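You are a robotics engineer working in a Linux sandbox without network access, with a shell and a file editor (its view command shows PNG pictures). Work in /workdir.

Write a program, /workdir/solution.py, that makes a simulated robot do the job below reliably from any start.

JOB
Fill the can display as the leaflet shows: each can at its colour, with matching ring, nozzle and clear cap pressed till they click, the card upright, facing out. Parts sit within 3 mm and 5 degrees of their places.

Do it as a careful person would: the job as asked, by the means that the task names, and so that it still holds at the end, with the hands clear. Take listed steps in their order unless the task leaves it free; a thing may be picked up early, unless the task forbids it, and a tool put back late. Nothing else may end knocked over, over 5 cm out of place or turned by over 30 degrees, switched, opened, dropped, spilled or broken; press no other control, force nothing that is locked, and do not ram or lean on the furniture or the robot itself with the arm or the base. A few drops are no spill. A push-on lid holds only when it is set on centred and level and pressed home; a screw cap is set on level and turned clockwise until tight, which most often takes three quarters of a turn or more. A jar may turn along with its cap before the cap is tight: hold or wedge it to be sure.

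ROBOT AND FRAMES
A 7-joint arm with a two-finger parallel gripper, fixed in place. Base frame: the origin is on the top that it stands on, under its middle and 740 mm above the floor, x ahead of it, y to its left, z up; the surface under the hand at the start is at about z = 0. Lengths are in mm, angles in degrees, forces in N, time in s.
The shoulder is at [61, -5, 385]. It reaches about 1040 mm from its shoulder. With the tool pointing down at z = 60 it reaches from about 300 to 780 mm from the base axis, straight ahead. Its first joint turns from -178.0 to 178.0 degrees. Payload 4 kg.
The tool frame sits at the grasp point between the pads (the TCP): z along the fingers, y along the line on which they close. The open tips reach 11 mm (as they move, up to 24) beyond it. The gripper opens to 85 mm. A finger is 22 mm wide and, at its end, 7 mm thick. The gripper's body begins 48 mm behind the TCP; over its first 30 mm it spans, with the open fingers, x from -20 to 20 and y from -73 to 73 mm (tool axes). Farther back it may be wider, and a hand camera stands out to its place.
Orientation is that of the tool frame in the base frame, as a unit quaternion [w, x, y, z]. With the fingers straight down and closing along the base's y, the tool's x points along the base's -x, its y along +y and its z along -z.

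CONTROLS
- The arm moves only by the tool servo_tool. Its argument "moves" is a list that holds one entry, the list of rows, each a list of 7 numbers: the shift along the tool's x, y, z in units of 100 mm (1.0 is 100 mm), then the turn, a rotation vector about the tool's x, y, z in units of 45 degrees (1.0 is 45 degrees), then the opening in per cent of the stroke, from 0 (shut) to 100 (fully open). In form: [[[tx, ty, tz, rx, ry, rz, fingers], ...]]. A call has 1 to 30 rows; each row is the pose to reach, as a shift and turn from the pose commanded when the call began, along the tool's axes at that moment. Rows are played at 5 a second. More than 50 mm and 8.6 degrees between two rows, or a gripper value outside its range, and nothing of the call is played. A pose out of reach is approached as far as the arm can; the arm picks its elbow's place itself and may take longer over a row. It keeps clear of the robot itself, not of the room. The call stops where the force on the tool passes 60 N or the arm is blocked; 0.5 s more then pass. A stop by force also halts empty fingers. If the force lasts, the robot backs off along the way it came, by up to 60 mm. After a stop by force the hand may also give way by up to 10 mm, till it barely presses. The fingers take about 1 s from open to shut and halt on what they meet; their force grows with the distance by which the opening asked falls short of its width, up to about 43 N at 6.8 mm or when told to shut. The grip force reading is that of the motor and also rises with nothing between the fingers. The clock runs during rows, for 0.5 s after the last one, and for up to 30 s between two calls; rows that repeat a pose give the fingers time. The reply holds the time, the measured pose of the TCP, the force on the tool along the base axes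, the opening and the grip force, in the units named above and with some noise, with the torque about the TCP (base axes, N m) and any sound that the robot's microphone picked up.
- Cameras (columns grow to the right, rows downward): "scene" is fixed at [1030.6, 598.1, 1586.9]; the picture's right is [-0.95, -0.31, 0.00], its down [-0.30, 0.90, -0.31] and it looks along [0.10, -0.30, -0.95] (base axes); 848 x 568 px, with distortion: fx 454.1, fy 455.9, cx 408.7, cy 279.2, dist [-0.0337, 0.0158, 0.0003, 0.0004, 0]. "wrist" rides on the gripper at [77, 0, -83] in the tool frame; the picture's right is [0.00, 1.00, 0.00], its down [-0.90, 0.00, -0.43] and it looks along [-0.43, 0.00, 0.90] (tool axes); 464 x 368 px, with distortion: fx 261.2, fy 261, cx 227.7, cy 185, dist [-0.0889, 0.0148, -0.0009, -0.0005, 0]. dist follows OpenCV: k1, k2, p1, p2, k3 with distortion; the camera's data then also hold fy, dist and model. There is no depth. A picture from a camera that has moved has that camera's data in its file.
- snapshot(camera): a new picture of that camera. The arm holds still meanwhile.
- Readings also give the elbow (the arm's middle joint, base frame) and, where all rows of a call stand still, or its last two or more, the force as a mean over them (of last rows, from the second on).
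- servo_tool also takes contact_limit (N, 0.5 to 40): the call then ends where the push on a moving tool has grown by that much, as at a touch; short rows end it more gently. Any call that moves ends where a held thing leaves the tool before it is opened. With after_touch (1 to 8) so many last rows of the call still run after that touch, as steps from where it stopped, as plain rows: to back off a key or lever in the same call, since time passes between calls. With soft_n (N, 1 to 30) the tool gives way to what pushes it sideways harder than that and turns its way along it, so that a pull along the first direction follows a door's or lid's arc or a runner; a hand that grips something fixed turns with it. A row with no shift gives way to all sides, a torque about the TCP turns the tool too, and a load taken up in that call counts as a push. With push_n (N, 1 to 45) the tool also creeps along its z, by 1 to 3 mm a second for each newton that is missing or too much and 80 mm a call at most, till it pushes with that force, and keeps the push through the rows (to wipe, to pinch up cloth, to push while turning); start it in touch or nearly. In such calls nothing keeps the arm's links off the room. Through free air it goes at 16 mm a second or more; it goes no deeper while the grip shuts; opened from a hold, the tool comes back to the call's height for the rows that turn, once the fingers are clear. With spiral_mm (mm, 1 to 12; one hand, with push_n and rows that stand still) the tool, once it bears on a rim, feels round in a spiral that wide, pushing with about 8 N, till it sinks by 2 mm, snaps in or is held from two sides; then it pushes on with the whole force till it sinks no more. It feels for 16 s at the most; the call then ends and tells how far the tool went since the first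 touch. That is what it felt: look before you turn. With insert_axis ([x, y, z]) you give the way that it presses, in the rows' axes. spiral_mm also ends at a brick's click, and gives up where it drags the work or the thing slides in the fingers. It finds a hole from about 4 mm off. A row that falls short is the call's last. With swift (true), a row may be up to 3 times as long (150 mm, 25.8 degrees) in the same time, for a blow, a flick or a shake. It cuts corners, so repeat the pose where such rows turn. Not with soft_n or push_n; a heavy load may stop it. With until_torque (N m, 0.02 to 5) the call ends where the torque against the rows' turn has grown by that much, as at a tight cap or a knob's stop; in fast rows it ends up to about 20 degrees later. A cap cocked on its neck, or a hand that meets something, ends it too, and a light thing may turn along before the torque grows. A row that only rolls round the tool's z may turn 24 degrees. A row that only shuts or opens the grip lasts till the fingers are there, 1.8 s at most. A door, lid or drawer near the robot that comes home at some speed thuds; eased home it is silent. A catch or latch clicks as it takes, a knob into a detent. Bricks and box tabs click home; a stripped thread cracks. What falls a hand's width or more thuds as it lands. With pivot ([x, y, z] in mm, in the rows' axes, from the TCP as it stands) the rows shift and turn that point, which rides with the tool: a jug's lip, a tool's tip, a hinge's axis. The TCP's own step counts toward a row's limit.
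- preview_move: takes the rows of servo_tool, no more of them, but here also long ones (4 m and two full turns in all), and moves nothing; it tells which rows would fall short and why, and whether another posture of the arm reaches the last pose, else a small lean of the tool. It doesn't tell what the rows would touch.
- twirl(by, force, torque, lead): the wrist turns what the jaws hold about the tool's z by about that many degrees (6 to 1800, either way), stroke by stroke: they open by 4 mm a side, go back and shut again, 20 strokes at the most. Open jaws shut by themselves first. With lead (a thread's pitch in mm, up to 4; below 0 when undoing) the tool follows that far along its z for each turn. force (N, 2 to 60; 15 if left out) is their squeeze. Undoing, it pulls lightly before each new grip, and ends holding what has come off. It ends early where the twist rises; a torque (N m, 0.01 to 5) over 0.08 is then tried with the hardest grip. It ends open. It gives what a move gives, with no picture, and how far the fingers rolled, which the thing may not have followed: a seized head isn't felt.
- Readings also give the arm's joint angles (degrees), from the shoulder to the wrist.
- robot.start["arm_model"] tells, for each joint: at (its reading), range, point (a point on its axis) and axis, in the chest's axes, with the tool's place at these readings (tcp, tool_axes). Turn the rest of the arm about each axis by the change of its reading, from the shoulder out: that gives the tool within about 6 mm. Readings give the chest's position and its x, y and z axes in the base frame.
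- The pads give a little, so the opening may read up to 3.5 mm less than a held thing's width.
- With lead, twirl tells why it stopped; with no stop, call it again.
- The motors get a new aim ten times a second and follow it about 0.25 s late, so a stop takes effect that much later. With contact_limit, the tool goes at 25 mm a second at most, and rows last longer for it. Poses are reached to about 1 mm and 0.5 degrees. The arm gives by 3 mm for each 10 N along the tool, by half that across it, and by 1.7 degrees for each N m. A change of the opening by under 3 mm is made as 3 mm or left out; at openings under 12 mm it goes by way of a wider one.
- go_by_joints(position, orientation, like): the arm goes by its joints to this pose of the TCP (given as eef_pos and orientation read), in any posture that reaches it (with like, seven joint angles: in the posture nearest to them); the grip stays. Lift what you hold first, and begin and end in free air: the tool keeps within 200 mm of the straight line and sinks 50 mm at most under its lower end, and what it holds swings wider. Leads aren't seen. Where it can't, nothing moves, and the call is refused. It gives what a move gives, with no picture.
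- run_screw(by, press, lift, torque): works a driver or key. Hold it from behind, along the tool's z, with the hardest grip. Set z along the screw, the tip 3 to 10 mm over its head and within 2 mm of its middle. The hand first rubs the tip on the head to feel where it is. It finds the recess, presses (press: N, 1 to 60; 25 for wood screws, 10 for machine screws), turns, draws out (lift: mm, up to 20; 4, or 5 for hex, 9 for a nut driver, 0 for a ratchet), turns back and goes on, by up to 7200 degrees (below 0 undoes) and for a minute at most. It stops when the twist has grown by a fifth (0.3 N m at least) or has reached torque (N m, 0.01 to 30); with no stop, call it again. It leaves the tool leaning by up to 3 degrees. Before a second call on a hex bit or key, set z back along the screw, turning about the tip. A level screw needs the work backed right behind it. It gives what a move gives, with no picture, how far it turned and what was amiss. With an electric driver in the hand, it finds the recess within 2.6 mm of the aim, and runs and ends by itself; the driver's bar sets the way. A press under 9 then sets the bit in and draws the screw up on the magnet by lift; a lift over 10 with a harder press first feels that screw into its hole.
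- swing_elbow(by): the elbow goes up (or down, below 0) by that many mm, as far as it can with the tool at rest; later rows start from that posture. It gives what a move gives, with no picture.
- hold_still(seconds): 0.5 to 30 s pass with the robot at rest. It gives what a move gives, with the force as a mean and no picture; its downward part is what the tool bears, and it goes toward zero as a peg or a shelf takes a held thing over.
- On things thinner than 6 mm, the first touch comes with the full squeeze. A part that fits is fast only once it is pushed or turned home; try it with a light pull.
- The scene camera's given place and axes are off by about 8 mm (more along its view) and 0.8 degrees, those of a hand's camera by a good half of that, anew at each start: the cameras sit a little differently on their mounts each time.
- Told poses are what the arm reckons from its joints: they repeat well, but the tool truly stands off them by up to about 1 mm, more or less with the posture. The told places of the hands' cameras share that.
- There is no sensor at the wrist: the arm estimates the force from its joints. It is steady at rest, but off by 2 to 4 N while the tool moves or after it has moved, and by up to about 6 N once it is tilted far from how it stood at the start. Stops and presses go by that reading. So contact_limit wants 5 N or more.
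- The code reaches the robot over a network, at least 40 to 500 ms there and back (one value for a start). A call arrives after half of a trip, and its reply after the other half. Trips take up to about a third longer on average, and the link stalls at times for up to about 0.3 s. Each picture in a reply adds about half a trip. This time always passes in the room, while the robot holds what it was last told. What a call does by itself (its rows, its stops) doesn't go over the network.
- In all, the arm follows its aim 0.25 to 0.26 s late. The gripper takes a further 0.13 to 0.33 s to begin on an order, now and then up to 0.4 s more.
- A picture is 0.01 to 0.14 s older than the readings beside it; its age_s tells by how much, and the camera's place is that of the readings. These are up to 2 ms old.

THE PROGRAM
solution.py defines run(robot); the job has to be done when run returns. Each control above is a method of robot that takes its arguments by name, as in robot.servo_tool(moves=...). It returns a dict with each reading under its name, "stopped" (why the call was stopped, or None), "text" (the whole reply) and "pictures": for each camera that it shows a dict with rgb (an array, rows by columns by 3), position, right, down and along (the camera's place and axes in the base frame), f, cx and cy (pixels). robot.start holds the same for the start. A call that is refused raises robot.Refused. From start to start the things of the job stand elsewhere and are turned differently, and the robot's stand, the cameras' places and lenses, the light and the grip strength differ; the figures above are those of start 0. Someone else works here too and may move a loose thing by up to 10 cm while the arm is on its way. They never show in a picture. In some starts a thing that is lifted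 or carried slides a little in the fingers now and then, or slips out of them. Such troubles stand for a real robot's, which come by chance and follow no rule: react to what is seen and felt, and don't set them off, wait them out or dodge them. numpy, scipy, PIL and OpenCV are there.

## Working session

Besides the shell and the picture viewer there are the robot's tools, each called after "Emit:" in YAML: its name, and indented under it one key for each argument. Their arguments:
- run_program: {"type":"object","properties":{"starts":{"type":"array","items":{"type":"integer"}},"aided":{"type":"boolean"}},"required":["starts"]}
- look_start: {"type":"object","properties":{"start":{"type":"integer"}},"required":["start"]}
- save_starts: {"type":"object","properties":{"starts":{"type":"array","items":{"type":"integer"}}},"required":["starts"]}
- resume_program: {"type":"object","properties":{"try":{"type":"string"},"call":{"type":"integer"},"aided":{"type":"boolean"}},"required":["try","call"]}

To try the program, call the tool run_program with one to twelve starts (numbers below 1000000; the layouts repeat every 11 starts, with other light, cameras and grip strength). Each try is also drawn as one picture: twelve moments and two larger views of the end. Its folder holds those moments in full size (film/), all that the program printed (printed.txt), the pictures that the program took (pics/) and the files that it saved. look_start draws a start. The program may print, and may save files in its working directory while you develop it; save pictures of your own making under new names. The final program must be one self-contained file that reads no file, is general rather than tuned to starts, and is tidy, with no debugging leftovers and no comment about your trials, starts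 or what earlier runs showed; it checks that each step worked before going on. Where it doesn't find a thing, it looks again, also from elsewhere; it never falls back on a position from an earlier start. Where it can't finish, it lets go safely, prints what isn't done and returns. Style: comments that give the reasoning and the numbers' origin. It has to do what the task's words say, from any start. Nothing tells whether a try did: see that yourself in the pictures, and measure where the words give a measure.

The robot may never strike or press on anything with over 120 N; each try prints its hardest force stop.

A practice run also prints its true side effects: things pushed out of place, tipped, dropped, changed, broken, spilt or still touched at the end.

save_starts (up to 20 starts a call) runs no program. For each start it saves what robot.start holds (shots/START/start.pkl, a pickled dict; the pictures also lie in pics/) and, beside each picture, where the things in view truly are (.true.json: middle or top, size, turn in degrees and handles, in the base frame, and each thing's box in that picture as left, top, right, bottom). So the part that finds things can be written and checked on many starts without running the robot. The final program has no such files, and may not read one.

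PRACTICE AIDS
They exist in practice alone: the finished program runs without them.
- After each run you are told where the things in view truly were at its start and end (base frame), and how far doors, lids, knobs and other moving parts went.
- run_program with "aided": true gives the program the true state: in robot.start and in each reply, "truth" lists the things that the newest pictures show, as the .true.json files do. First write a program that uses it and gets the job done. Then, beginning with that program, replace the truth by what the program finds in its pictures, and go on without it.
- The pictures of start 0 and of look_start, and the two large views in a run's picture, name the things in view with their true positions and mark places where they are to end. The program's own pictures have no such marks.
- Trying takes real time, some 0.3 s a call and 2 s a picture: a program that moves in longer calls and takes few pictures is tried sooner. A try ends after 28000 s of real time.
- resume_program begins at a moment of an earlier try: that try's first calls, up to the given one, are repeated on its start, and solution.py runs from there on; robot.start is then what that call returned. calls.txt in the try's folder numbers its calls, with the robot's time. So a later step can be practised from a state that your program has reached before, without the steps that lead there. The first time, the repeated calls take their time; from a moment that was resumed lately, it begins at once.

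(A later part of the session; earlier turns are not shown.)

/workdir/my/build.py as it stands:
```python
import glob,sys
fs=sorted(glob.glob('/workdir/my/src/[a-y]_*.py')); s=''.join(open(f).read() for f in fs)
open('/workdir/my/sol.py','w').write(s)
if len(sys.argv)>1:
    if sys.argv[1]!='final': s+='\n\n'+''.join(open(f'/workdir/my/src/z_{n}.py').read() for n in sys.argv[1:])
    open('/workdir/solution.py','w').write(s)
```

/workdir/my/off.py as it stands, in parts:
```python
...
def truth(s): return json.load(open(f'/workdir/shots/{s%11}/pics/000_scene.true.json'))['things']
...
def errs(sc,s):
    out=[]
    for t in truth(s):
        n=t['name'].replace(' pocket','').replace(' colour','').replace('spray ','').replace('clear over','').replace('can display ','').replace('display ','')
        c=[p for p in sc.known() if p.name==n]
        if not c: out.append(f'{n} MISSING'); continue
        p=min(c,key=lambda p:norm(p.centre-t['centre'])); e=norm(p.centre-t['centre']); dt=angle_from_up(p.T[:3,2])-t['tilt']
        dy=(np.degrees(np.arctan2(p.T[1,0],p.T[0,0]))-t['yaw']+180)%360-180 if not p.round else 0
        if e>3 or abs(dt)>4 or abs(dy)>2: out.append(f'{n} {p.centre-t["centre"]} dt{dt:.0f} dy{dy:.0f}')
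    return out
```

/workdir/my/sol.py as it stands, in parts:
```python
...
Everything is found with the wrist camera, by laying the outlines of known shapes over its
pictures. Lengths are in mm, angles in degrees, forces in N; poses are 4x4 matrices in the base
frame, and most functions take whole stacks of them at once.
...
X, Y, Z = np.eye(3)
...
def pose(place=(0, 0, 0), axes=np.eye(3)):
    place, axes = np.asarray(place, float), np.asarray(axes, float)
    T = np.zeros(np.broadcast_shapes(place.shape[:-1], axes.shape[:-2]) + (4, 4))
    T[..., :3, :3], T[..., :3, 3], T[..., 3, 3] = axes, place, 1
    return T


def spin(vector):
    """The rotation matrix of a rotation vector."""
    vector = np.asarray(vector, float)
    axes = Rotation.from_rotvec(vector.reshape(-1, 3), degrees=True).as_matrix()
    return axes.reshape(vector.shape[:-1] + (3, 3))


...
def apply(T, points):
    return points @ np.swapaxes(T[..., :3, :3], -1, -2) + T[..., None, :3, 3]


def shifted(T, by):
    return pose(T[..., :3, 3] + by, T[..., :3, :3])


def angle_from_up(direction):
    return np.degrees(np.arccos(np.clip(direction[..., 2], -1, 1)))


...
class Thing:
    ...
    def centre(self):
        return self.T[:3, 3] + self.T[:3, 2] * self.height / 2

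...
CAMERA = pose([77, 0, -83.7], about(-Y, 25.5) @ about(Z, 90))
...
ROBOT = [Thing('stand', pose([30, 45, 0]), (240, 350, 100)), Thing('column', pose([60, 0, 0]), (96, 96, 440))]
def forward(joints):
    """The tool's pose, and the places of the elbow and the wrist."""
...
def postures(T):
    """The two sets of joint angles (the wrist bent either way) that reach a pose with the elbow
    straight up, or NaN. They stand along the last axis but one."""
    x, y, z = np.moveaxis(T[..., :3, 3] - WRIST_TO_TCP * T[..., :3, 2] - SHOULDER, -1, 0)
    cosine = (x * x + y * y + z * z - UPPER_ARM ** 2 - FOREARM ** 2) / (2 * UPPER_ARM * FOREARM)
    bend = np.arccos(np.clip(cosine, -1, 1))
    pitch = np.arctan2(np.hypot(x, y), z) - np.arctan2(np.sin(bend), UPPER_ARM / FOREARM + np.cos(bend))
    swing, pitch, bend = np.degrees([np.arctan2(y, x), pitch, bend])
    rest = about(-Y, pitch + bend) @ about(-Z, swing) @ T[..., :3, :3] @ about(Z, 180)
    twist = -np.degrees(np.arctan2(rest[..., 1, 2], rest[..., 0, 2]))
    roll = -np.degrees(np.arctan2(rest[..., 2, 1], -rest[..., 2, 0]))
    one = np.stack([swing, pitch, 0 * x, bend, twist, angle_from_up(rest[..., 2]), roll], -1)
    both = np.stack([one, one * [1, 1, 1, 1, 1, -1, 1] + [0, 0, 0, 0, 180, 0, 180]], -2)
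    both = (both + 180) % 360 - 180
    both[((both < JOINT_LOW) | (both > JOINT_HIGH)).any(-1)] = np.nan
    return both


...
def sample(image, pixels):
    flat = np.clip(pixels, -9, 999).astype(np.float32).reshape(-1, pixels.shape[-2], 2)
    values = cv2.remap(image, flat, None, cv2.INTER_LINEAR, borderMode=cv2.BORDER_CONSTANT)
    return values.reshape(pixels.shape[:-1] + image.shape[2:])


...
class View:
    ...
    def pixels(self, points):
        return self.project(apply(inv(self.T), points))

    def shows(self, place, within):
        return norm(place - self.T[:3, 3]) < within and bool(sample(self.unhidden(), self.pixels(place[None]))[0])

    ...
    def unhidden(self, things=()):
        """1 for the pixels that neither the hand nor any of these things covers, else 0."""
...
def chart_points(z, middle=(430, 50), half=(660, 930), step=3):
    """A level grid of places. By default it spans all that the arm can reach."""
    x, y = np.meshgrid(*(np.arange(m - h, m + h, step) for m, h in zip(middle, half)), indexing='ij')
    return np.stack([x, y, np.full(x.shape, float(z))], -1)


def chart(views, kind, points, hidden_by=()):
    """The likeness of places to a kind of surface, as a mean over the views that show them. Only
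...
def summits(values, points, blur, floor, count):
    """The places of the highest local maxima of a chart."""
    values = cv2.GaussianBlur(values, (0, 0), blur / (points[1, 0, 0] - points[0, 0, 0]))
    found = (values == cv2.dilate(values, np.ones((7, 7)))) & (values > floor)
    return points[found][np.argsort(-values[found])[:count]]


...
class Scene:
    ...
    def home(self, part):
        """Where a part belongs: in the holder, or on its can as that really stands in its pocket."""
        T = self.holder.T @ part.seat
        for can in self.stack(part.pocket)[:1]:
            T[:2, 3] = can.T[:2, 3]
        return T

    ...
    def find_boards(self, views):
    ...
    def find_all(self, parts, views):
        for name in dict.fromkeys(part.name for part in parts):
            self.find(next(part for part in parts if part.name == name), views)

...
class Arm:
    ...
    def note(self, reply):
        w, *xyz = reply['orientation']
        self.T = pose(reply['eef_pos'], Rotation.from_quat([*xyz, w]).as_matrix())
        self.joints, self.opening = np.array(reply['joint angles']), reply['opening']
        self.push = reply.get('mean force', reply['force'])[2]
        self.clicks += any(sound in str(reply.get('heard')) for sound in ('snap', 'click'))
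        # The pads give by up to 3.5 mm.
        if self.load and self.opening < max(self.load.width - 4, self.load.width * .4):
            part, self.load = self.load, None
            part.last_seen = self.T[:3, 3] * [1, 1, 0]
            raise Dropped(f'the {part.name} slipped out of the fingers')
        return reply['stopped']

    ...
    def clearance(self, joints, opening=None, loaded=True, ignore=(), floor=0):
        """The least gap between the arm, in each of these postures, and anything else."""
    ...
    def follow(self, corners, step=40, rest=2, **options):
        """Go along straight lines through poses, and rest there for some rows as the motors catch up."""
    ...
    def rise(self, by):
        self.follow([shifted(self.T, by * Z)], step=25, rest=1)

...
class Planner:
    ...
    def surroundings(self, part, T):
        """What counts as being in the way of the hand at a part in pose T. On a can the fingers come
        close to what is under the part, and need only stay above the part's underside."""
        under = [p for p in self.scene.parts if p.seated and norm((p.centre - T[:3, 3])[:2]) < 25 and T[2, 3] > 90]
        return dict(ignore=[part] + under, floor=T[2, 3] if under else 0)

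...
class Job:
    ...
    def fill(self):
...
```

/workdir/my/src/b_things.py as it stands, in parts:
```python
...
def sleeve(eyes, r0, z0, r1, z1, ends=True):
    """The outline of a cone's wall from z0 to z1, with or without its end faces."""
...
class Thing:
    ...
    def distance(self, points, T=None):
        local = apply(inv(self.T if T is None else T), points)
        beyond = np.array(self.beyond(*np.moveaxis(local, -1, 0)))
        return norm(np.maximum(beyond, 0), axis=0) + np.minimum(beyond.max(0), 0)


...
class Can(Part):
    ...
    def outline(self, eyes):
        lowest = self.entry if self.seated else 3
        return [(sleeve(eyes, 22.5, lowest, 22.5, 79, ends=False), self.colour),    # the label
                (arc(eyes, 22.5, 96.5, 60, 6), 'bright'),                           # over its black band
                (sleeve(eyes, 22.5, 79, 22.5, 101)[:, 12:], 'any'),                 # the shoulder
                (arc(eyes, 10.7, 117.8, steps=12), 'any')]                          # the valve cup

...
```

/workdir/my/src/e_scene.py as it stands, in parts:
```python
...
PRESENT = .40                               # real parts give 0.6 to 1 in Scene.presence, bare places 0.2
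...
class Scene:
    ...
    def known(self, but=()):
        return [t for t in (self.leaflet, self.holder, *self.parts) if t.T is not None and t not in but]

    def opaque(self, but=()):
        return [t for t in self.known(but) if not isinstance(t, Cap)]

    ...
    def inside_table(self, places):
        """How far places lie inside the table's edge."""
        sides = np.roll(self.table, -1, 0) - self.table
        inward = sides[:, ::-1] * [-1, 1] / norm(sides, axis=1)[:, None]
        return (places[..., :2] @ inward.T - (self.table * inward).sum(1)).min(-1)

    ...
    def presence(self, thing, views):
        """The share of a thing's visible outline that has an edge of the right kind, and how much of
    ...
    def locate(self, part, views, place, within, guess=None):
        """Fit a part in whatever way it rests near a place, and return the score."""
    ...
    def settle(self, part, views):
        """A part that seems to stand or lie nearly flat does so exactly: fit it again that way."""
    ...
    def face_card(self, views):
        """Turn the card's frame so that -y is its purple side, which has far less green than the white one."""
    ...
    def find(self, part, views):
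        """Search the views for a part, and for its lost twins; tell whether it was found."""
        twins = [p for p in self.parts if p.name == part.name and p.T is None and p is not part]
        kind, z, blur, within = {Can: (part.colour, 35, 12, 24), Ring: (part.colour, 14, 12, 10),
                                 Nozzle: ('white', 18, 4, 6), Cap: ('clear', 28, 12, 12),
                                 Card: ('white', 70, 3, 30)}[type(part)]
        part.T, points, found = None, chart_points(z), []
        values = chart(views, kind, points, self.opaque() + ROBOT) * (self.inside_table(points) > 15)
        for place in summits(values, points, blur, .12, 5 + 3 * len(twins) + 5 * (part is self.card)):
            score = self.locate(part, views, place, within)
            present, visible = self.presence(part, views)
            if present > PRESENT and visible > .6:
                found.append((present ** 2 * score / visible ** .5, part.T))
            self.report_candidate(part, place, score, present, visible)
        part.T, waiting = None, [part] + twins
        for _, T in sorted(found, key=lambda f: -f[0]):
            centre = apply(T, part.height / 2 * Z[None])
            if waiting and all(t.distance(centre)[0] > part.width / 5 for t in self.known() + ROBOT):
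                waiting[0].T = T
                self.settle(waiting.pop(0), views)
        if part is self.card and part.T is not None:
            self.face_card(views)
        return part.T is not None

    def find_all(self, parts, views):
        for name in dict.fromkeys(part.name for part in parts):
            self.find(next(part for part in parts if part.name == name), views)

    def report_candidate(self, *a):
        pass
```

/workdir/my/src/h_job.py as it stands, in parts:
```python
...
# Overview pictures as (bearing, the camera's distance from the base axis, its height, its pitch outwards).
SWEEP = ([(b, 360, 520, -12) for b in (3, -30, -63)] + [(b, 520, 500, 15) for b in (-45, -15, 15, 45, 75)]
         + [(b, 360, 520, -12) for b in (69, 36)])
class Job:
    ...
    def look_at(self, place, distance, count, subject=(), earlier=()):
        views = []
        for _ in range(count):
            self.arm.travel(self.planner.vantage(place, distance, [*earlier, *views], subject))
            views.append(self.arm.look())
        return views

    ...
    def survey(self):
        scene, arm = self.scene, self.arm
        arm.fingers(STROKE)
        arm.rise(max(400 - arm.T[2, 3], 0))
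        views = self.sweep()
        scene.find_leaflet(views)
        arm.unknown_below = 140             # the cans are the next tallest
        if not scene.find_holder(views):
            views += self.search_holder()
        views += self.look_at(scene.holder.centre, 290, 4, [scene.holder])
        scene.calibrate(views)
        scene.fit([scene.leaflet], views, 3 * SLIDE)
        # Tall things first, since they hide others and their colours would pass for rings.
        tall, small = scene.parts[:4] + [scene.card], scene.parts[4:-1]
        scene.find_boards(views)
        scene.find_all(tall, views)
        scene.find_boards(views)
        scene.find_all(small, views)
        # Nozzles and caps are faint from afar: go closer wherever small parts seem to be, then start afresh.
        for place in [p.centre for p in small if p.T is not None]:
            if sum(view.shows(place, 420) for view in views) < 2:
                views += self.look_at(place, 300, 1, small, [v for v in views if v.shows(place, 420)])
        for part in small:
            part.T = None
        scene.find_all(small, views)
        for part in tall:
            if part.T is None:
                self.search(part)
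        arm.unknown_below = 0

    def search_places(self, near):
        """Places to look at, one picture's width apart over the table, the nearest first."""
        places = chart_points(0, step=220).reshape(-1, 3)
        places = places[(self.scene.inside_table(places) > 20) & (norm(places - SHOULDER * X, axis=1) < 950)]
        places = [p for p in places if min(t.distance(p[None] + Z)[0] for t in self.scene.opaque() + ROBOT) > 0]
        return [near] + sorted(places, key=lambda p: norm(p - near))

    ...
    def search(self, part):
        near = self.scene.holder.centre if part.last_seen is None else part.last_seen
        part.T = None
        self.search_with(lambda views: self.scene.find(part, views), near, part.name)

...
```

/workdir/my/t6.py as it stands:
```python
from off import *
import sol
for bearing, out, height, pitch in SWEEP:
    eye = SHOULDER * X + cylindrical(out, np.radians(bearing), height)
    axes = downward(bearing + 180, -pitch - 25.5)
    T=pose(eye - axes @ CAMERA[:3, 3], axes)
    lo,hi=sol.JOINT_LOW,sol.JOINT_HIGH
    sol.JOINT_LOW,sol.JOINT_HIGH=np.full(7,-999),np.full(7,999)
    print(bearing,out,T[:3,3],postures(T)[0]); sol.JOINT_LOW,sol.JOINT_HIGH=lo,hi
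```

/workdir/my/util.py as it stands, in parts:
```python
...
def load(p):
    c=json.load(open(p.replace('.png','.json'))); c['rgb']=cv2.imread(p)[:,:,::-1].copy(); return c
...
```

```bash
cd /workdir/my; python - <<'EOF'
p='src/h_job.py'; s=open(p).read()
s=s.replace("(b, 360, 520, -12)","(b, 390, 520, -15)")
open(p,'w').write(s)
EOF
python t6.py | head -1; cat > t7.py <<'EOF'
from off import *
import pickle
def one(s):
    sc,vs=pickle.load(open(f'/tmp/sc{s}.pkl','rb'))
    sc.find_all(sc.parts[:4]+[sc.card],vs); sc.find_boards(vs); sc.find_all(sc.parts[4:-1],vs)
    print(s,[p.name for p in sc.parts if p.T is None],errs(sc,s),[p.centre.round() for p in sc.parts[8:16] if p.T is not None and min(norm(p.centre-t['centre']) for t in truth(s))>20],flush=True)
    pickle.dump(sc,open(f'/workdir/my/lay{s}.pkl','wb'))
if __name__=='__main__':
    from multiprocessing import Pool
    with Pool(2) as P: P.map(one,range(11),1)
EOF
time python t7.py
```

```text
3 390 [389.1  17.2 423.7] [  3.   -4.3   0.  108.4   0.   65.4  -0. ]
0 [] ['red ring [-0.6  1.   0.1] dt16 dy0', 'yellow ring [-0.9  1.9  2.2] dt7 dy0', 'blue ring [-0.8  0.9  0.6] dt11 dy0'] [array([374., 413.,  16.]), array([245., 374.,  19.])]
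1 [] ['cap [-60.6 -59.8  -0.5] dt0 dy0'] [array([363., 166.,  16.]), array([276.,  98.,  20.]), array([ 764., -741.,   31.])]
2 [] ['red ring [ 1.7 -1.5 -1.5] dt18 dy0', 'cap [ 1.2  1.1 -2.9] dt6 dy0', 'cap [-1.5  1.  -3.5] dt-11 dy0'] [array([388., 138.,  16.]), array([ 758., -735.,   31.])]
3 [] ['yellow can [ 2.5  1.8 -0.5] dt0 dy0', 'red ring [1.8 1.5 0.9] dt13 dy0', 'yellow ring [0.9 5.1 1.2] dt26 dy0', 'cap [ 1.1  1.6 -0.4] dt7 dy0', 'green ring [ 2.4  0.9 -0.9] dt9 dy0', 'blue ring [1.7 0.3 1.6] dt14 dy0'] [array([174., 329.,  16.]), array([161., 203.,  20.])]
4 [] ['card [-139.7 -697.    -8.5] dt0 dy-4', 'yellow ring [ 0.3 -0.5  0.2] dt6 dy0', 'cap [ 2.4 -4.6  2.4] dt7 dy0', 'green ring [ 1.  -0.8 -0.7] dt15 dy0'] [array([233., 287.,  16.]), array([206., 163.,  22.])]
5 [] ['yellow ring [-1.2  1.2  0.1] dt9 dy0'] [array([323., 135.,   7.]), array([ 757., -739.,   23.])]
6 [] ['blue can [-46.7 416.2  -1.1] dt13 dy0', 'cap [ 86.3 -73.2   7.2] dt8 dy0', 'cap [-0.7  1.8 -0.8] dt8 dy0', 'green ring [-0.2  1.8 -0.6] dt-8 dy0', 'nozzle [76.8  1.8 -0. ] dt0 dy0', 'cap [-0.8  1.2 -0.5] dt8 dy0', 'blue ring [  53.8 -404.6   -8. ] dt0 dy0'] [array([195., 639.,  16.]), array([340., 166.,  29.]), array([353., 144.,  27.]), array([127., 694.,  19.])]
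7 [] ['red can [-0.7  0.  -1.8] dt5 dy0', 'red ring [-0.  -1.2  2.7] dt10 dy0', 'yellow ring [0.1 1.3 0. ] dt9 dy0', 'blue ring [-0.6 -0.8  0.8] dt14 dy0'] [array([204., 618.,  16.]), array([118., 642.,  19.])]
8 [] ['cap [ 2.1 -1.4  1.7] dt9 dy0'] [array([363., 167.,  16.]), array([259., 125.,  20.])]
9 [] ['green ring [1.1 0.1 1.1] dt-10 dy0'] [array([280., 204.,  16.]), array([219., 175.,  19.])]
10 [] ['red ring [ 0.9 -0.6 -2.2] dt21 dy0', 'cap [ 0.7  0.6 -1.6] dt7 dy0', 'cap [ 0.4  0.6 -0.8] dt7 dy0', 'blue ring [ 0.5 -0.9 -1.6] dt16 dy0'] [array([661., 281.,  16.]), array([529., 334.,  19.])]
real	2m22.774s
user	4m19.299s
sys	0m6.140s
```

```bash
cd /workdir/my; python t1.py 1 4 6 5; grep -h "card" /tmp/cand4.txt; echo; grep -h "blue" /tmp/cand6.txt; echo; grep -h cap /tmp/cand1.txt; echo; grep -h cap /tmp/cand5.txt
```

```text
4 tint [ -8.7 -13. ] leaf [461.2 -87. ] 0.94 off [ 1.1 -0.2  0.6] [array([302., 215.]), array([253., 184.])] t 27.0 lost [] ['card [-139.7 -697.1   -8.5] dt0 dy-4', 'yellow ring [ 0.4 -0.5  0.3] dt6 dy0', 'cap [ 2.3 -4.3  2.1] dt7 dy0', 'green ring [ 0.9 -0.7 -0.8] dt14 dy0']
1 tint [ -6.7 -12.2] leaf [ 494.4 -120.7] 0.89 off [ 0.2 -2.4  1. ] [array([302., 215.]), array([253., 185.])] t 29.0 lost [] ['cap [-60.6 -59.8  -0.5] dt0 dy0']
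6 tint [-6.8 -8.7] leaf [189.7 388.6] 0.48 off [-3.  -1.4  3.1] [array([216., 303.]), array([185., 253.])] t 24.0 lost [] ['blue can [-46.7 416.3  -2. ] dt12 dy0', 'cap [ 86.3 -73.2   7.3] dt8 dy0', 'cap [-0.7  1.8 -0.7] dt8 dy0', 'green ring [-0.2  1.6 -0.4] dt-8 dy0', 'nozzle [76.8  1.7  0. ] dt0 dy0', 'cap [-0.9  1.2 -0.3] dt8 dy0', 'blue ring [  53.8 -404.6   -8. ] dt0 dy0']
5 tint [ -3.4 -10.5] leaf [459.7 -52.6] 0.72 off [ 2.  -2.7  1.6] [array([302., 215.]), array([254., 186.])] t 31.0 lost [] ['yellow ring [-1.2  1.2 -0. ] dt9 dy0']
card [870.  24.  40.] t0 s235 p-0.04 v3.0
card [ 711. -709.   33.] t0 s374 p0.91 v1.0
card [870.  24.  40.] t0 s235 p-0.04 v3.0
card [ 704. -642.   33.] t0 s207 p-0.09 v1.3
card [286. 194.  32.] t0 s450 p0.07 v3.0
card [339. 179.  33.] t0 s385 p0.00 v4.2
card [ 956. -390.   33.] t0 s287 p0.10 v2.0
card [ 419. -780.   32.] t0 s213 p0.04 v1.0
card [  90. -248.   32.] t0 s189 p0.01 v1.6
card [ 925. -419.   32.] t0 s263 p0.06 v2.0

blue can [306. 560.  69.] t12 s331 p0.78 v1.7
blue can [354. 144.  72.] t0 s815 p0.57 v4.2
blue can [   7. -312.   24.] t91 s95 p0.03 v1.3
blue ring [355. 143.   8.] t1 s305 p0.60 v4.4

cap [298. 318.  20.] t0 s407 p0.87 v4.3
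cap [275.  97.  19.] t3 s296 p0.88 v3.0
cap [407. 347.  26.] t5 s695 p0.83 v4.7
cap [468. 408.  26.] t5 s373 p0.68 v3.2
cap [ 720. -127.   24.] t79 s389 p0.17 v6.0
cap [886.  55.  21.] t7 s122 p0.23 v3.0
cap [ 922. -218.   29.] t94 s131 p0.41 v2.2
cap [468. 408.  26.] t5 s373 p0.68 v3.2
cap [915.  33.  20.] t19 s118 p0.17 v3.0
cap [ 762. -737.   35.] t99 s147 p0.88 v1.0
cap [ 638. -774.   22.] t91 s55 p0.45 v1.0
cap [ 985. -480.   25.] t100 s96 p0.33 v2.0
cap [372.  82.  21.] t5 s250 p0.37 v3.9
cap [459.  92.  17.] t23 s519 p0.33 v7.0

cap [363. 256.  28.] t2 s1198 p0.88 v6.6
cap [295. 313.  20.] t1 s532 p0.80 v5.3
cap [243. 146.  21.] t2 s280 p0.85 v3.1
cap [431. 406.  27.] t19 s618 p0.85 v4.5
cap [662. 271.  24.] t102 s368 p0.37 v5.1
cap [ 749. -731.   37.] t86 s174 p0.78 v1.0
cap [606. 324.  14.] t116 s422 p0.58 v4.4
cap [1055. -401.   26.] t78 s130 p0.38 v2.0
cap [604. 241.  14.] t44 s374 p0.39 v5.5
cap [ 857. -593.   24.] t94 s84 p0.12 v2.0
cap [ 781. -677.   33.] t97 s131 p0.41 v1.6
cap [547. 380.  19.] t113 s337 p0.41 v3.9
cap [ 923. -535.   22.] t100 s78 p0.18 v2.0
cap [ 852. -255.   23.] t93 s26 p0.31 v0.7
```

View /workdir/my/a.png

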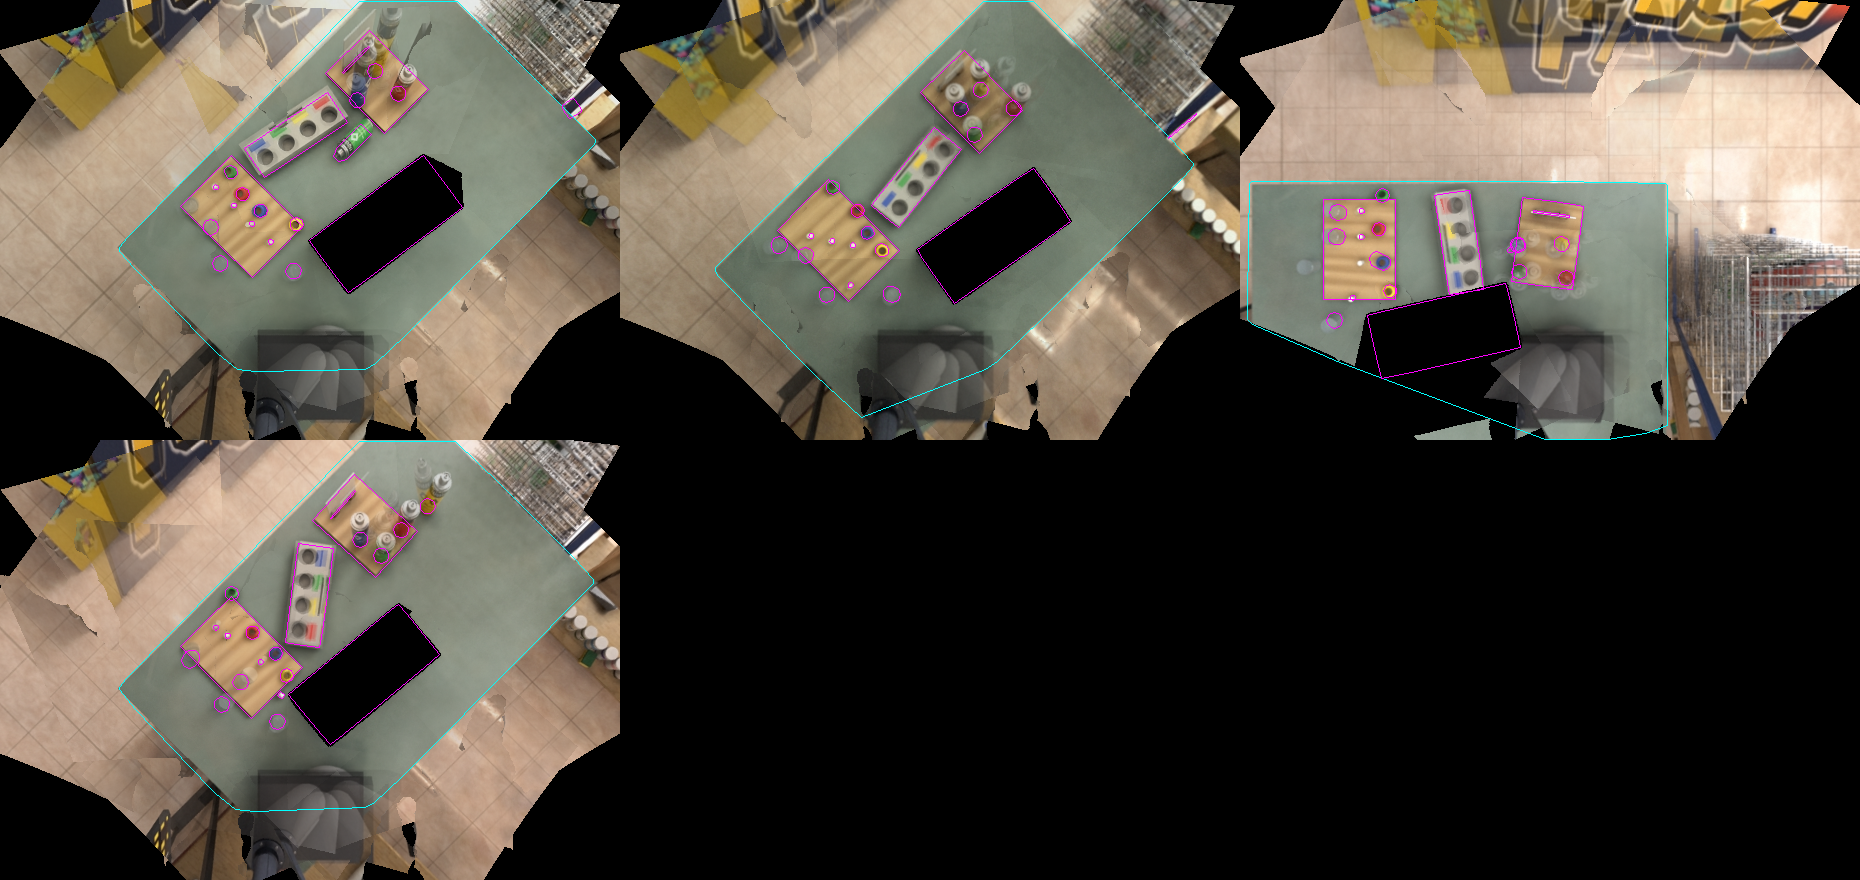

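```bash
cd /workdir/my; python - <<'EOF'
p='src/e_scene.py'; s=open(p).read()
a=s.index("        part.T, points, found = None, chart_points(z), []"); b=s.index("    def find_all(")
s=s[:a]+'''        part.T, points, found = None, chart_points(z), []
        hidden_by = self.opaque() + ROBOT
        values = chart(views, kind, points, hidden_by) * (self.inside_table(points) > 15)
        masks = [view.unhidden(hidden_by) for view in views]
        for place in summits(values, points, blur, .12, 5 + 3 * len(twins) + 5 * (part is self.card)):
            showing = [view for view, mask in zip(views, masks) if sample(mask, view.pixels(place[None]))[0]]
            nearest = sorted(showing, key=lambda view: norm(view.T[:3, 3] - place))[:4]
            if len(nearest) > 1:
                score = self.locate(part, nearest, place, within)
                present, visible = self.presence(part, nearest)
                if present > PRESENT and visible > 1.1 and self.inside_table(part.centre) > 10:
                    found.append((present ** 2 * score, part.T, nearest))
                self.report_candidate(part, place, score, present, visible)
        part.T, waiting = None, [part] + twins
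        for _, T, nearest in sorted(found, key=lambda f: -f[0]):
            centre = apply(T, part.height / 2 * Z[None])
            if waiting and all(t.distance(centre)[0] > part.width / 5 for t in self.known() + ROBOT):
                waiting[0].T = T
                self.settle(waiting.pop(0), nearest)
        if part is self.card and part.T is not None:
            self.face_card(views)
        return part.T is not None

'''+s[b:]
open(p,'w').write(s)
p='src/b_things.py'; s=open(p).read()
s=s.replace('''        lowest = self.entry if self.seated else 3
''','''        lowest = self.entry if self.seated else 3
        shoulder = sleeve(eyes, 22.5, 79, 22.5, 101)[:, 12:]
''').replace('''                (sleeve(eyes, 22.5, 79, 22.5, 101)[:, 12:], 'any'),                 # the shoulder
''','''                (shoulder, 'any'), (shoulder[:, 3:-3], 'white'),
''')
open(p,'w').write(s)
p='src/h_job.py'; s=open(p).read()
a=s.index("        # Tall things first, since"); b=s.index("    def search_places(")
s=s[:a]+'''        scene.find_boards(views)
        # Most parts stand on or near the boards. Whatever else seems to be a part gets two close looks too.
        for board in scene.boards:
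            views += self.look_at(board.centre, 330, 2)
        for _ in range(2):
            scene.find_parts(views)
            count = len(views)
            for part in scene.known([scene.leaflet, scene.holder]):
                close = [view for view in views if view.shows(part.centre, 450)]
                views += self.look_at(part.centre, 300, 2 - len(close), scene.parts, close)
            if len(views) == count:
                break
        for part in scene.parts[:4] + [scene.card]:
            if part.T is None:
                self.search(part)
        arm.unknown_below = 0

'''+s[b:]
open(p,'w').write(s)
p='src/e_scene.py'; s=open(p).read()
a=s.index("    def find_all("); b=s.index("    def report_candidate(")
s=s[:a]+'''    def find_parts(self, views):
        """Find all parts afresh: the tall ones first, since they hide others and could pass for rings."""
        for part in self.parts:
            part.T = None
        for group in (self.parts[:4] + [self.card], self.parts[4:-1]):
            for part in {part.name: part for part in group}.values():
                self.find(part, views)
            self.find_boards(views)

'''+s[b:]
open(p,'w').write(s)
EOF
sed -i 's/sc.find_all(sc.parts\[:4\].*/sc.find_parts(vs)/' t7.py; time python t7.py
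```

```text
0 [] ['yellow ring [-0.9  1.9  2.2] dt6 dy0', 'blue ring [-0.6  0.9 -1.3] dt11 dy0'] [array([373., 413.,  16.]), array([245., 374.,  20.])]
1 [] [] [array([363., 166.,  16.]), array([276.,  98.,  19.])]
2 [] ['cap [ 1.3  0.9 -2.2] dt6 dy0'] [array([388., 138.,  16.]), array([243.,  86.,  20.])]
3 [] ['red ring [1.8 1.3 0.9] dt13 dy0', 'yellow ring [1.1 5.1 3.1] dt22 dy0', 'cap [ 1.1  1.4 -0. ] dt7 dy0', 'green ring [ 2.4  1.  -0.9] dt8 dy0', 'cap [ 1.6  1.9 -1. ] dt7 dy0', 'blue ring [ 1.9 -0.2 -2. ] dt13 dy0'] [array([175., 329.,  16.]), array([161., 203.,  19.])]
4 [] ['red ring [ 0.3 -1.8 -0.4] dt7 dy0', 'yellow ring [ 0.3 -0.4 -0.5] dt7 dy0', 'cap [ 2.  -3.1  0.8] dt7 dy0', 'green ring [ 1.  -0.7 -1.3] dt14 dy0'] [array([233., 287.,  16.]), array([205., 163.,  20.])]
5 [] ['cap [-0.4 -0.6 -0.8] dt-10 dy0', 'yellow ring [-1.1  1.  -1.1] dt10 dy0'] [array([323., 135.,   7.]), array([243., 146.,  19.])]
6 ['nozzle', 'nozzle', 'nozzle', 'cap', 'cap', 'cap'] ['cap [ 217.2 -172.4    2.2] dt73 dy0', 'nozzle [77.1  1.2 -0. ] dt0 dy0', 'cap [130.2 -97.4  -5.8] dt73 dy0', 'green ring [-0.2  1.7 -0.7] dt-8 dy0', 'nozzle [154.1   1.2  -0. ] dt0 dy0', 'cap [ 57.2 -94.4  -5.8] dt73 dy0', 'blue ring [ 0.2 -0.6  3.4] dt12 dy0'] [array([509., 589.,  22.])]
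7 [] ['red can [ 0.  -0.7 -0.9] dt5 dy0', 'red ring [ 0.2 -1.4  2.4] dt9 dy0', 'cap [ 41.4 -64.8   7.5] dt0 dy0', 'yellow ring [0.2 1.4 0.2] dt9 dy0', 'blue ring [-0.3 -0.5  0.1] dt13 dy0'] [array([266., 700.,  15.]), array([118., 642.,  19.]), array([398., -58.,  20.])]
8 [] ['cap [ 2.3 -1.3  1.6] dt9 dy0'] [array([363., 167.,  16.]), array([259., 125.,  19.])]
9 [] ['red ring [ 0.3 -1.2 -1.6] dt8 dy0'] [array([280., 204.,  16.]), array([218., 173.,  20.])]
10 ['yellow can'] ['yellow can MISSING', 'red ring [ 0.3 -0.7  0. ] dt16 dy0', 'cap [ 0.5  0.6 -1.4] dt7 dy0', 'blue ring [ 0.4 -1.  -1.7] dt15 dy0'] [array([661., 281.,  16.]), array([529., 334.,  19.])]
real	1m35.723s
user	2m54.162s
sys	0m6.167s
```

```bash
cd /workdir/my; cat > dry.py <<'EOF'
# dry run of the motion logic with a kinematic robot and perfect sight: python dry.py layouts...
from off import *
import sol,pickle,traceback
class Fake:
    class Refused(Exception): pass
    def __init__(s):
        s.q=np.array([-16.9,36,0,88,0,56,-15.]); s.T=forward(s.q)[0]; s.op=85.; s.t=0; s.calls=0; s.pics=0; s.start=s.reply(); s.mingap=99; s.arm=None
    def reply(s,stopped=None):
        *xyz,w=Rotation.from_matrix(s.T[:3,:3]).as_quat(); s.calls+=1
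        return {'orientation':[w,*xyz],'eef_pos':s.T[:3,3].copy(),'joint angles':s.q.copy(),'opening':s.op,'force':[0,0,0],'stopped':stopped,'time':s.t}
    def go_by_joints(s,position,orientation,like):
        s.t+=2+abs(np.array(like)-s.q).max()/35; s.q=np.array(like); s.T=forward(s.q)[0]; return s.reply()
    def servo_tool(s,moves,**k):
        rows=np.array(moves[0]); assert len(rows)<=30; T0=s.T; last=np.zeros(7); s.t+=len(rows)*.2+.8
        for r in rows:
            assert norm(r[:3]-last[:3])<=.5 and norm(r[3:6]-last[3:6])*45<=8.6,(r,last); last=r
            s.T=T0@pose(r[:3]*100,spin(r[3:6]*45))
            lo,hi=sol.JOINT_LOW,sol.JOINT_HIGH; sol.JOINT_LOW=np.array([-178,-125,-180,0,-180,-119,-180]); sol.JOINT_HIGH=np.array([178,125,180,146,180,119,180])
            both=postures(s.T); sol.JOINT_LOW,sol.JOINT_HIGH=lo,hi
            d=np.nan_to_num(abs(both-s.q).max(1),nan=999)
            if d.min()>40: print('   servo out of reach',s.T[:3,3],s.q,d.min())
            else: s.q=both[d.argmin()]
        s.op=max(r[6]*.85,s.block)
        return s.reply()
    block=0
    def snapshot(s,camera):
        s.pics+=1; C=s.T@CAMERA
        return {'pictures':{'wrist':dict(rgb=np.full((368,464,3),100,np.uint8),position=C[:3,3],right=C[:3,0],down=C[:3,1],along=C[:3,2],f=261,cx=228,cy=185)}}
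def layout(s):
    sc=pickle.load(open(f'/workdir/my/lay{s}.pkl','rb'))
    extra={6:[(195,639,16),(127,694,19.5)],7:[(204,618,16),(118,642,19.5)]}.get(s)
    tr=truth(s)
    for p in sc.parts:
        L=[t for t in tr if t['name'].replace(' pocket','').replace(' colour','').replace('spray ','').replace('clear over','').replace('display ','')==p.name]
        twins=[q for q in sc.parts if q.name==p.name]
        if len(twins)>1:
            if not extra: continue
            i=twins.index(p); c=L[i]['centre'] if i<3 else extra[p.name=='cap']
            p.T=pose(np.array(c)-p.height/2*Z)
        elif L[0]['tilt']==0 and p.round: p.T=pose(np.array(L[0]['centre'])-p.height/2*Z)
    for p in sc.parts:
        if p.name=='cap' and angle_from_up(p.T[:3,2])<8: p.T=pose(p.centre-p.height/2*Z)
    return sc
def one(s,verbose=False):
    r=Fake(); j=Job(r); sc=layout(s); vars(j.scene).update(vars(sc)); sc=j.scene; arm=j.arm; out=[]; t0=time.time()
    sc.fit=lambda *a,**k:0; sc.presence=lambda *a:(1,1); sc.locate=lambda *a,**k:0; sc.gone=lambda *a:False; sc.settle=lambda *a:0
    for n in ('upright','face_card'): setattr(sc,n,lambda *a:0)
    def survey(): arm.rise(150); arm.unknown_below=0
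    j.survey=survey
    def feel(T):
        arm.follow([shifted(T,6*Z) if arm.load else T],step=4); return bool(arm.load)
    arm.feel=feel; arm.press=lambda f:True
    tk,rl=arm.take,arm.release
    lean=lambda:'%.0f'%angle_from_up(-arm.T[:3,2])
    gap=lambda p:'g%.0f'%arm.clearance(arm.joints[None],None,False,**j.planner.surroundings(p,arm.T@arm.grip))[0]
    def take(p): r.block=p.width-1; tk(p); out.append(f'[{p.name.replace(" ","")[:1]}{p.name.split()[-1][:3]} L{lean()} h{np.degrees(np.arctan2(arm.T[1,1],arm.T[0,1]))-90:.0f} {gap(p)}')
    def release(*a): p=arm.load; r.block=0; rl(*a); out.append(f'L{lean()} {gap(p)}'+(']' if norm(p.T[:3,3]-sc.home(p)[:3,3])<5 else ' SETDOWN]'))
    arm.take,arm.release=take,release
    import io,contextlib
    b=io.StringIO()
    try:
        with contextlib.redirect_stdout(b): j.fill()
    except Exception as e: out.append('\nFAIL '+(str(e) if isinstance(e,Trouble) else traceback.format_exc()[-700:]))
    print(s,'calls',r.calls,'pics',r.pics,'sim %.0f cpu %.0f'%(r.t,time.time()-t0),' '.join(out),'\n',b.getvalue()[:700],flush=True)
if __name__=='__main__':
    from multiprocessing import Pool
    with Pool(2) as P: P.map(one,[int(a) for a in sys.argv[1:]],1)
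EOF
time python dry.py 0 1
```

```text
0 calls 303 pics 119 sim 660 cpu 7 [gcan L0 h-195 g30 L0 g49] [rcan L0 h-210 g66 L0 g49] [ycan L0 h-180 g27 L0 g21] [bcan L0 h-195 g51 L0 g21] [yrin L0 h-90 g15 L0 g18] [brin L0 h-135 g15 L0 g18] [rrin L0 h-150 g15 L0 g18] [grin L7 h-18 g16 L20 g17] [nnoz L0 h-120 g16 L0 g17] [nnoz L0 h-161 g13 L0 g17] [nnoz L0 h-95 g16 L0 g17] [nnoz L0 h-144 g16 L0 g17] [ccap L10 h-60 g17 L10 g19] [ccap L0 h-120 g27 L0 g20] [ccap L0 h-135 g27 L0 g20] [ccap L10 h-135 g26 L10 g21] [ccar L0 h83 g67 L3 g4] 
 
1 calls 538 pics 172 sim 1069 cpu 9 [gcan L50 h-225 g22 L40 g21] [bcan L10 h-180 g58 L10 g20] [rcan L10 h-195 g53 L10 g47] [ycan L20 h-195 g37 L20 g30] [yrin L10 h-165 g13 L10 g18] [brin L0 h-180 g15 L0 g18] [rrin L0 h-180 g15 L0 g18] [grin L0 h-150 g15 L0 g18] [nnoz L10 h-155 g16 L10 g17] [nnoz L0 h-155 g16 L0 g17] [nnoz L0 h-141 g16 L0 g17] [nnoz L0 h-146 g16 L0 g17] [ccap L20 h-150 g25 L20 g25] [ccap L10 h-120 g24 L10 g21] [ccap L0 h-135 g27 L0 g20] [ccap L0 h-135 g27 L0 g20] [ccar L40 h-225 g48 L40 g52 SETDOWN] [ccar L0 h-165 g54 L0 g54 SETDOWN] [ccar L0 h-120 g58 L0 g54 SETDOWN] [ccar L0 h-120 g58 L0 g54 SETDOWN] [ccar L0 h-120 g58 L0 g54 SETDOWN] [ccar L0 h-120 g58 L0 g54 SETDOWN] [ccar L0 h-120 g58 L0 g54 SETDOWN] [ccar L0 h-120 g58 L0 g54 SETDOWN] [ccar L0 h-120 g58 L0 g54 SETDOWN] [ccar L0 h-120 g58 L0 g54 SETDOWN] [ccar L0 h-120 g58 L0 g54 SETDOWN] [ccar L0 h-120 g58 L0 g54 SETDOWN] [ccar L0 h-120 g58 L0 g54 SETDOWN] [ccar L0 h-120 g58 L0 g54 SETDOWN] [ccar L0 h-120 g58 L0 g54 SETDOWN] [ccar L0 h-120 g58 L0 g54 SETDOWN] [ccar L0 h-120 g58 L0 g54 SETDOWN] [ccar L0 h-120 g58 L0 g54 SETDOWN] [ccar L0 h-120 g58 L0 g54 SETDOWN] [ccar L0 h-120 g58 L0 g54 SETDOWN] [ccar L0 h-120 g58 L0 g54 SETDOWN] [ccar L0 h-120 g58 L0 g54 SETDOWN] [ccar L0 h-120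 g58 L0 g54 SETDOWN] [ccar L0 h-120 g58 L0 g54 SETDOWN] [ccar L0 h-120 g58 L0 g54 SETDOWN] [ccar L0 h-120 g58 L0 g54 SETDOWN] [ccar L0 h-120 g58 L0 g54 SETDOWN] [ccar L0 h-120 g58 L0 g54 SETDOWN] [ccar L0 h-120 g58 
FAIL the card could not be fitted 
    servo out of reach [328.1 399.5  66.3] [  66.1   49.5    0.   114.5 -101.3  -15.7   52.4] 41.98511375216981
   servo out of reach [329.  399.7  67.3] [  66.1   49.5    0.   114.5 -101.3  -15.7   52.4] 71.732049617239
   servo out of reach [330.  400.   68.4] [  66.1   49.5    0.   114.5 -101.3  -15.7   52.4] 86.60738573212296
   servo out of reach [330.  400.   68.4] [  66.1   49.5    0.   114.5 -101.3  -15.7   52.4] 86.60738573212296
   servo out of reach [330.  400.   68.4] [  66.1   49.5    0.   114.5 -101.3  -15.7   52.4] 86.60738573212296
   servo out of reach [330.  400.   68.4] [  66.1   49.5    0.   114.5 -101.3  -15.7   52.4] 86.60738573212296
   servo out of reach [330.  400.   
real	0m9.296s
user	0m14.906s
sys	0m1.217s
```

```bash
cd /workdir; python my/build.py debug
```

```text
(no output)
```

Emit:
run_program:
  starts: [0]
  aided: true

```text
start 0: the program ran to its end; ended at 499 s after 280 calls; force stops 0; side effects: cd ring1 is still touched; picture: runs/012_start0/film.png
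truly, at the start (base frame, mm): can display holder middle [505.0, 114.0, 15.0], turned -30.0 degrees; red pocket can middle [406.0, -227.0, 71.0], turned 144.0 degrees; yellow pocket can middle [510.0, -186.0, 71.0], turned -177.0 degrees; green pocket can middle [414.0, -133.0, 71.0], turned -153.0 degrees; blue pocket can middle [551.0, -112.0, 71.0], turned -168.0 degrees; display card middle [603.0, -178.0, 41.0], turned 83.0 degrees; red colour ring middle [538.0, 316.0, 14.0], turned 101.0 degrees; spray nozzle middle [605.0, 412.0, 16.0], turned 90.0 degrees; clear overcap middle [619.0, 516.0, 28.0], turned 80.0 degrees; yellow colour ring middle [366.0, 293.0, 6.0], turned 81.0 degrees; spray nozzle middle [528.0, 412.0, 16.0], turned 90.0 degrees; clear overcap middle [534.0, 460.0, 28.0], turned 177.0 degrees; green colour ring middle [653.0, 432.0, 11.0], turned -86.0 degrees; spray nozzle middle [500.0, 415.0, 16.0], turned 170.0 degrees; clear overcap middle [384.0, 565.0, 20.0], turned 106.0 degrees; blue colour ring middle [464.0, 327.0, 14.0], turned 139.0 degrees
truly, at the end (base frame, mm): can display holder middle [505.0, 114.0, 15.0], turned -30.0 degrees; red pocket can middle [422.0, 185.0, 71.0], turned -156.0 degrees; yellow pocket can middle [484.0, 148.0, 71.0], turned -163.0 degrees; green pocket can middle [545.0, 111.0, 71.0], turned -113.0 degrees; blue pocket can middle [608.0, 75.0, 71.0], turned -141.0 degrees; display card middle [603.0, -178.0, 41.0], turned 83.0 degrees; red colour ring middle [538.0, 316.0, 14.0], turned 101.0 degrees; spray nozzle middle [605.0, 412.0, 16.0], turned 90.0 degrees; clear overcap middle [619.0, 516.0, 28.0], turned 80.0 degrees; yellow colour ring middle [484.0, 145.0, 186.0], turned 12.0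 degrees; spray nozzle middle [528.0, 412.0, 16.0], turned 90.0 degrees; clear overcap middle [534.0, 460.0, 28.0], turned 177.0 degrees; green colour ring middle [653.0, 432.0, 11.0], turned -86.0 degrees; spray nozzle middle [500.0, 415.0, 16.0], turned 170.0 degrees; clear overcap middle [384.0, 565.0, 20.0], turned 106.0 degrees; blue colour ring middle [464.0, 327.0, 14.0], turned 139.0 degrees
the yellow ring does not go in; trying again
there is no room to put the yellow ring in; trying again
~~^^^
  File "solution.py", line 1583, in run
    job.fill()
    ~~~~~~~~^^
  File "solution.py", line 1577, in fill
    self.fit_part(part)
    ~~~~~~~~~~~~~^^^^^^
  File "solution.py", line 1677, in _fit_part
    log('#### PART',p.name,p.pocket); _fp(j,p)
                                      ~~~^^^^^
  File "solution.py", line 1560, in fit_part
    self.deliver(part)
    ~~~~~~~~~~~~^^^^^^
  File "solution.py", line 1642, in g
    if _D.troubles>=_MAXT: raise RuntimeError('too many troubles')
                           ^^^^^^^^^^^^^^^^^^^^^^^^^^^^^^^^^^^^^^^
RuntimeError: too many troubles
```

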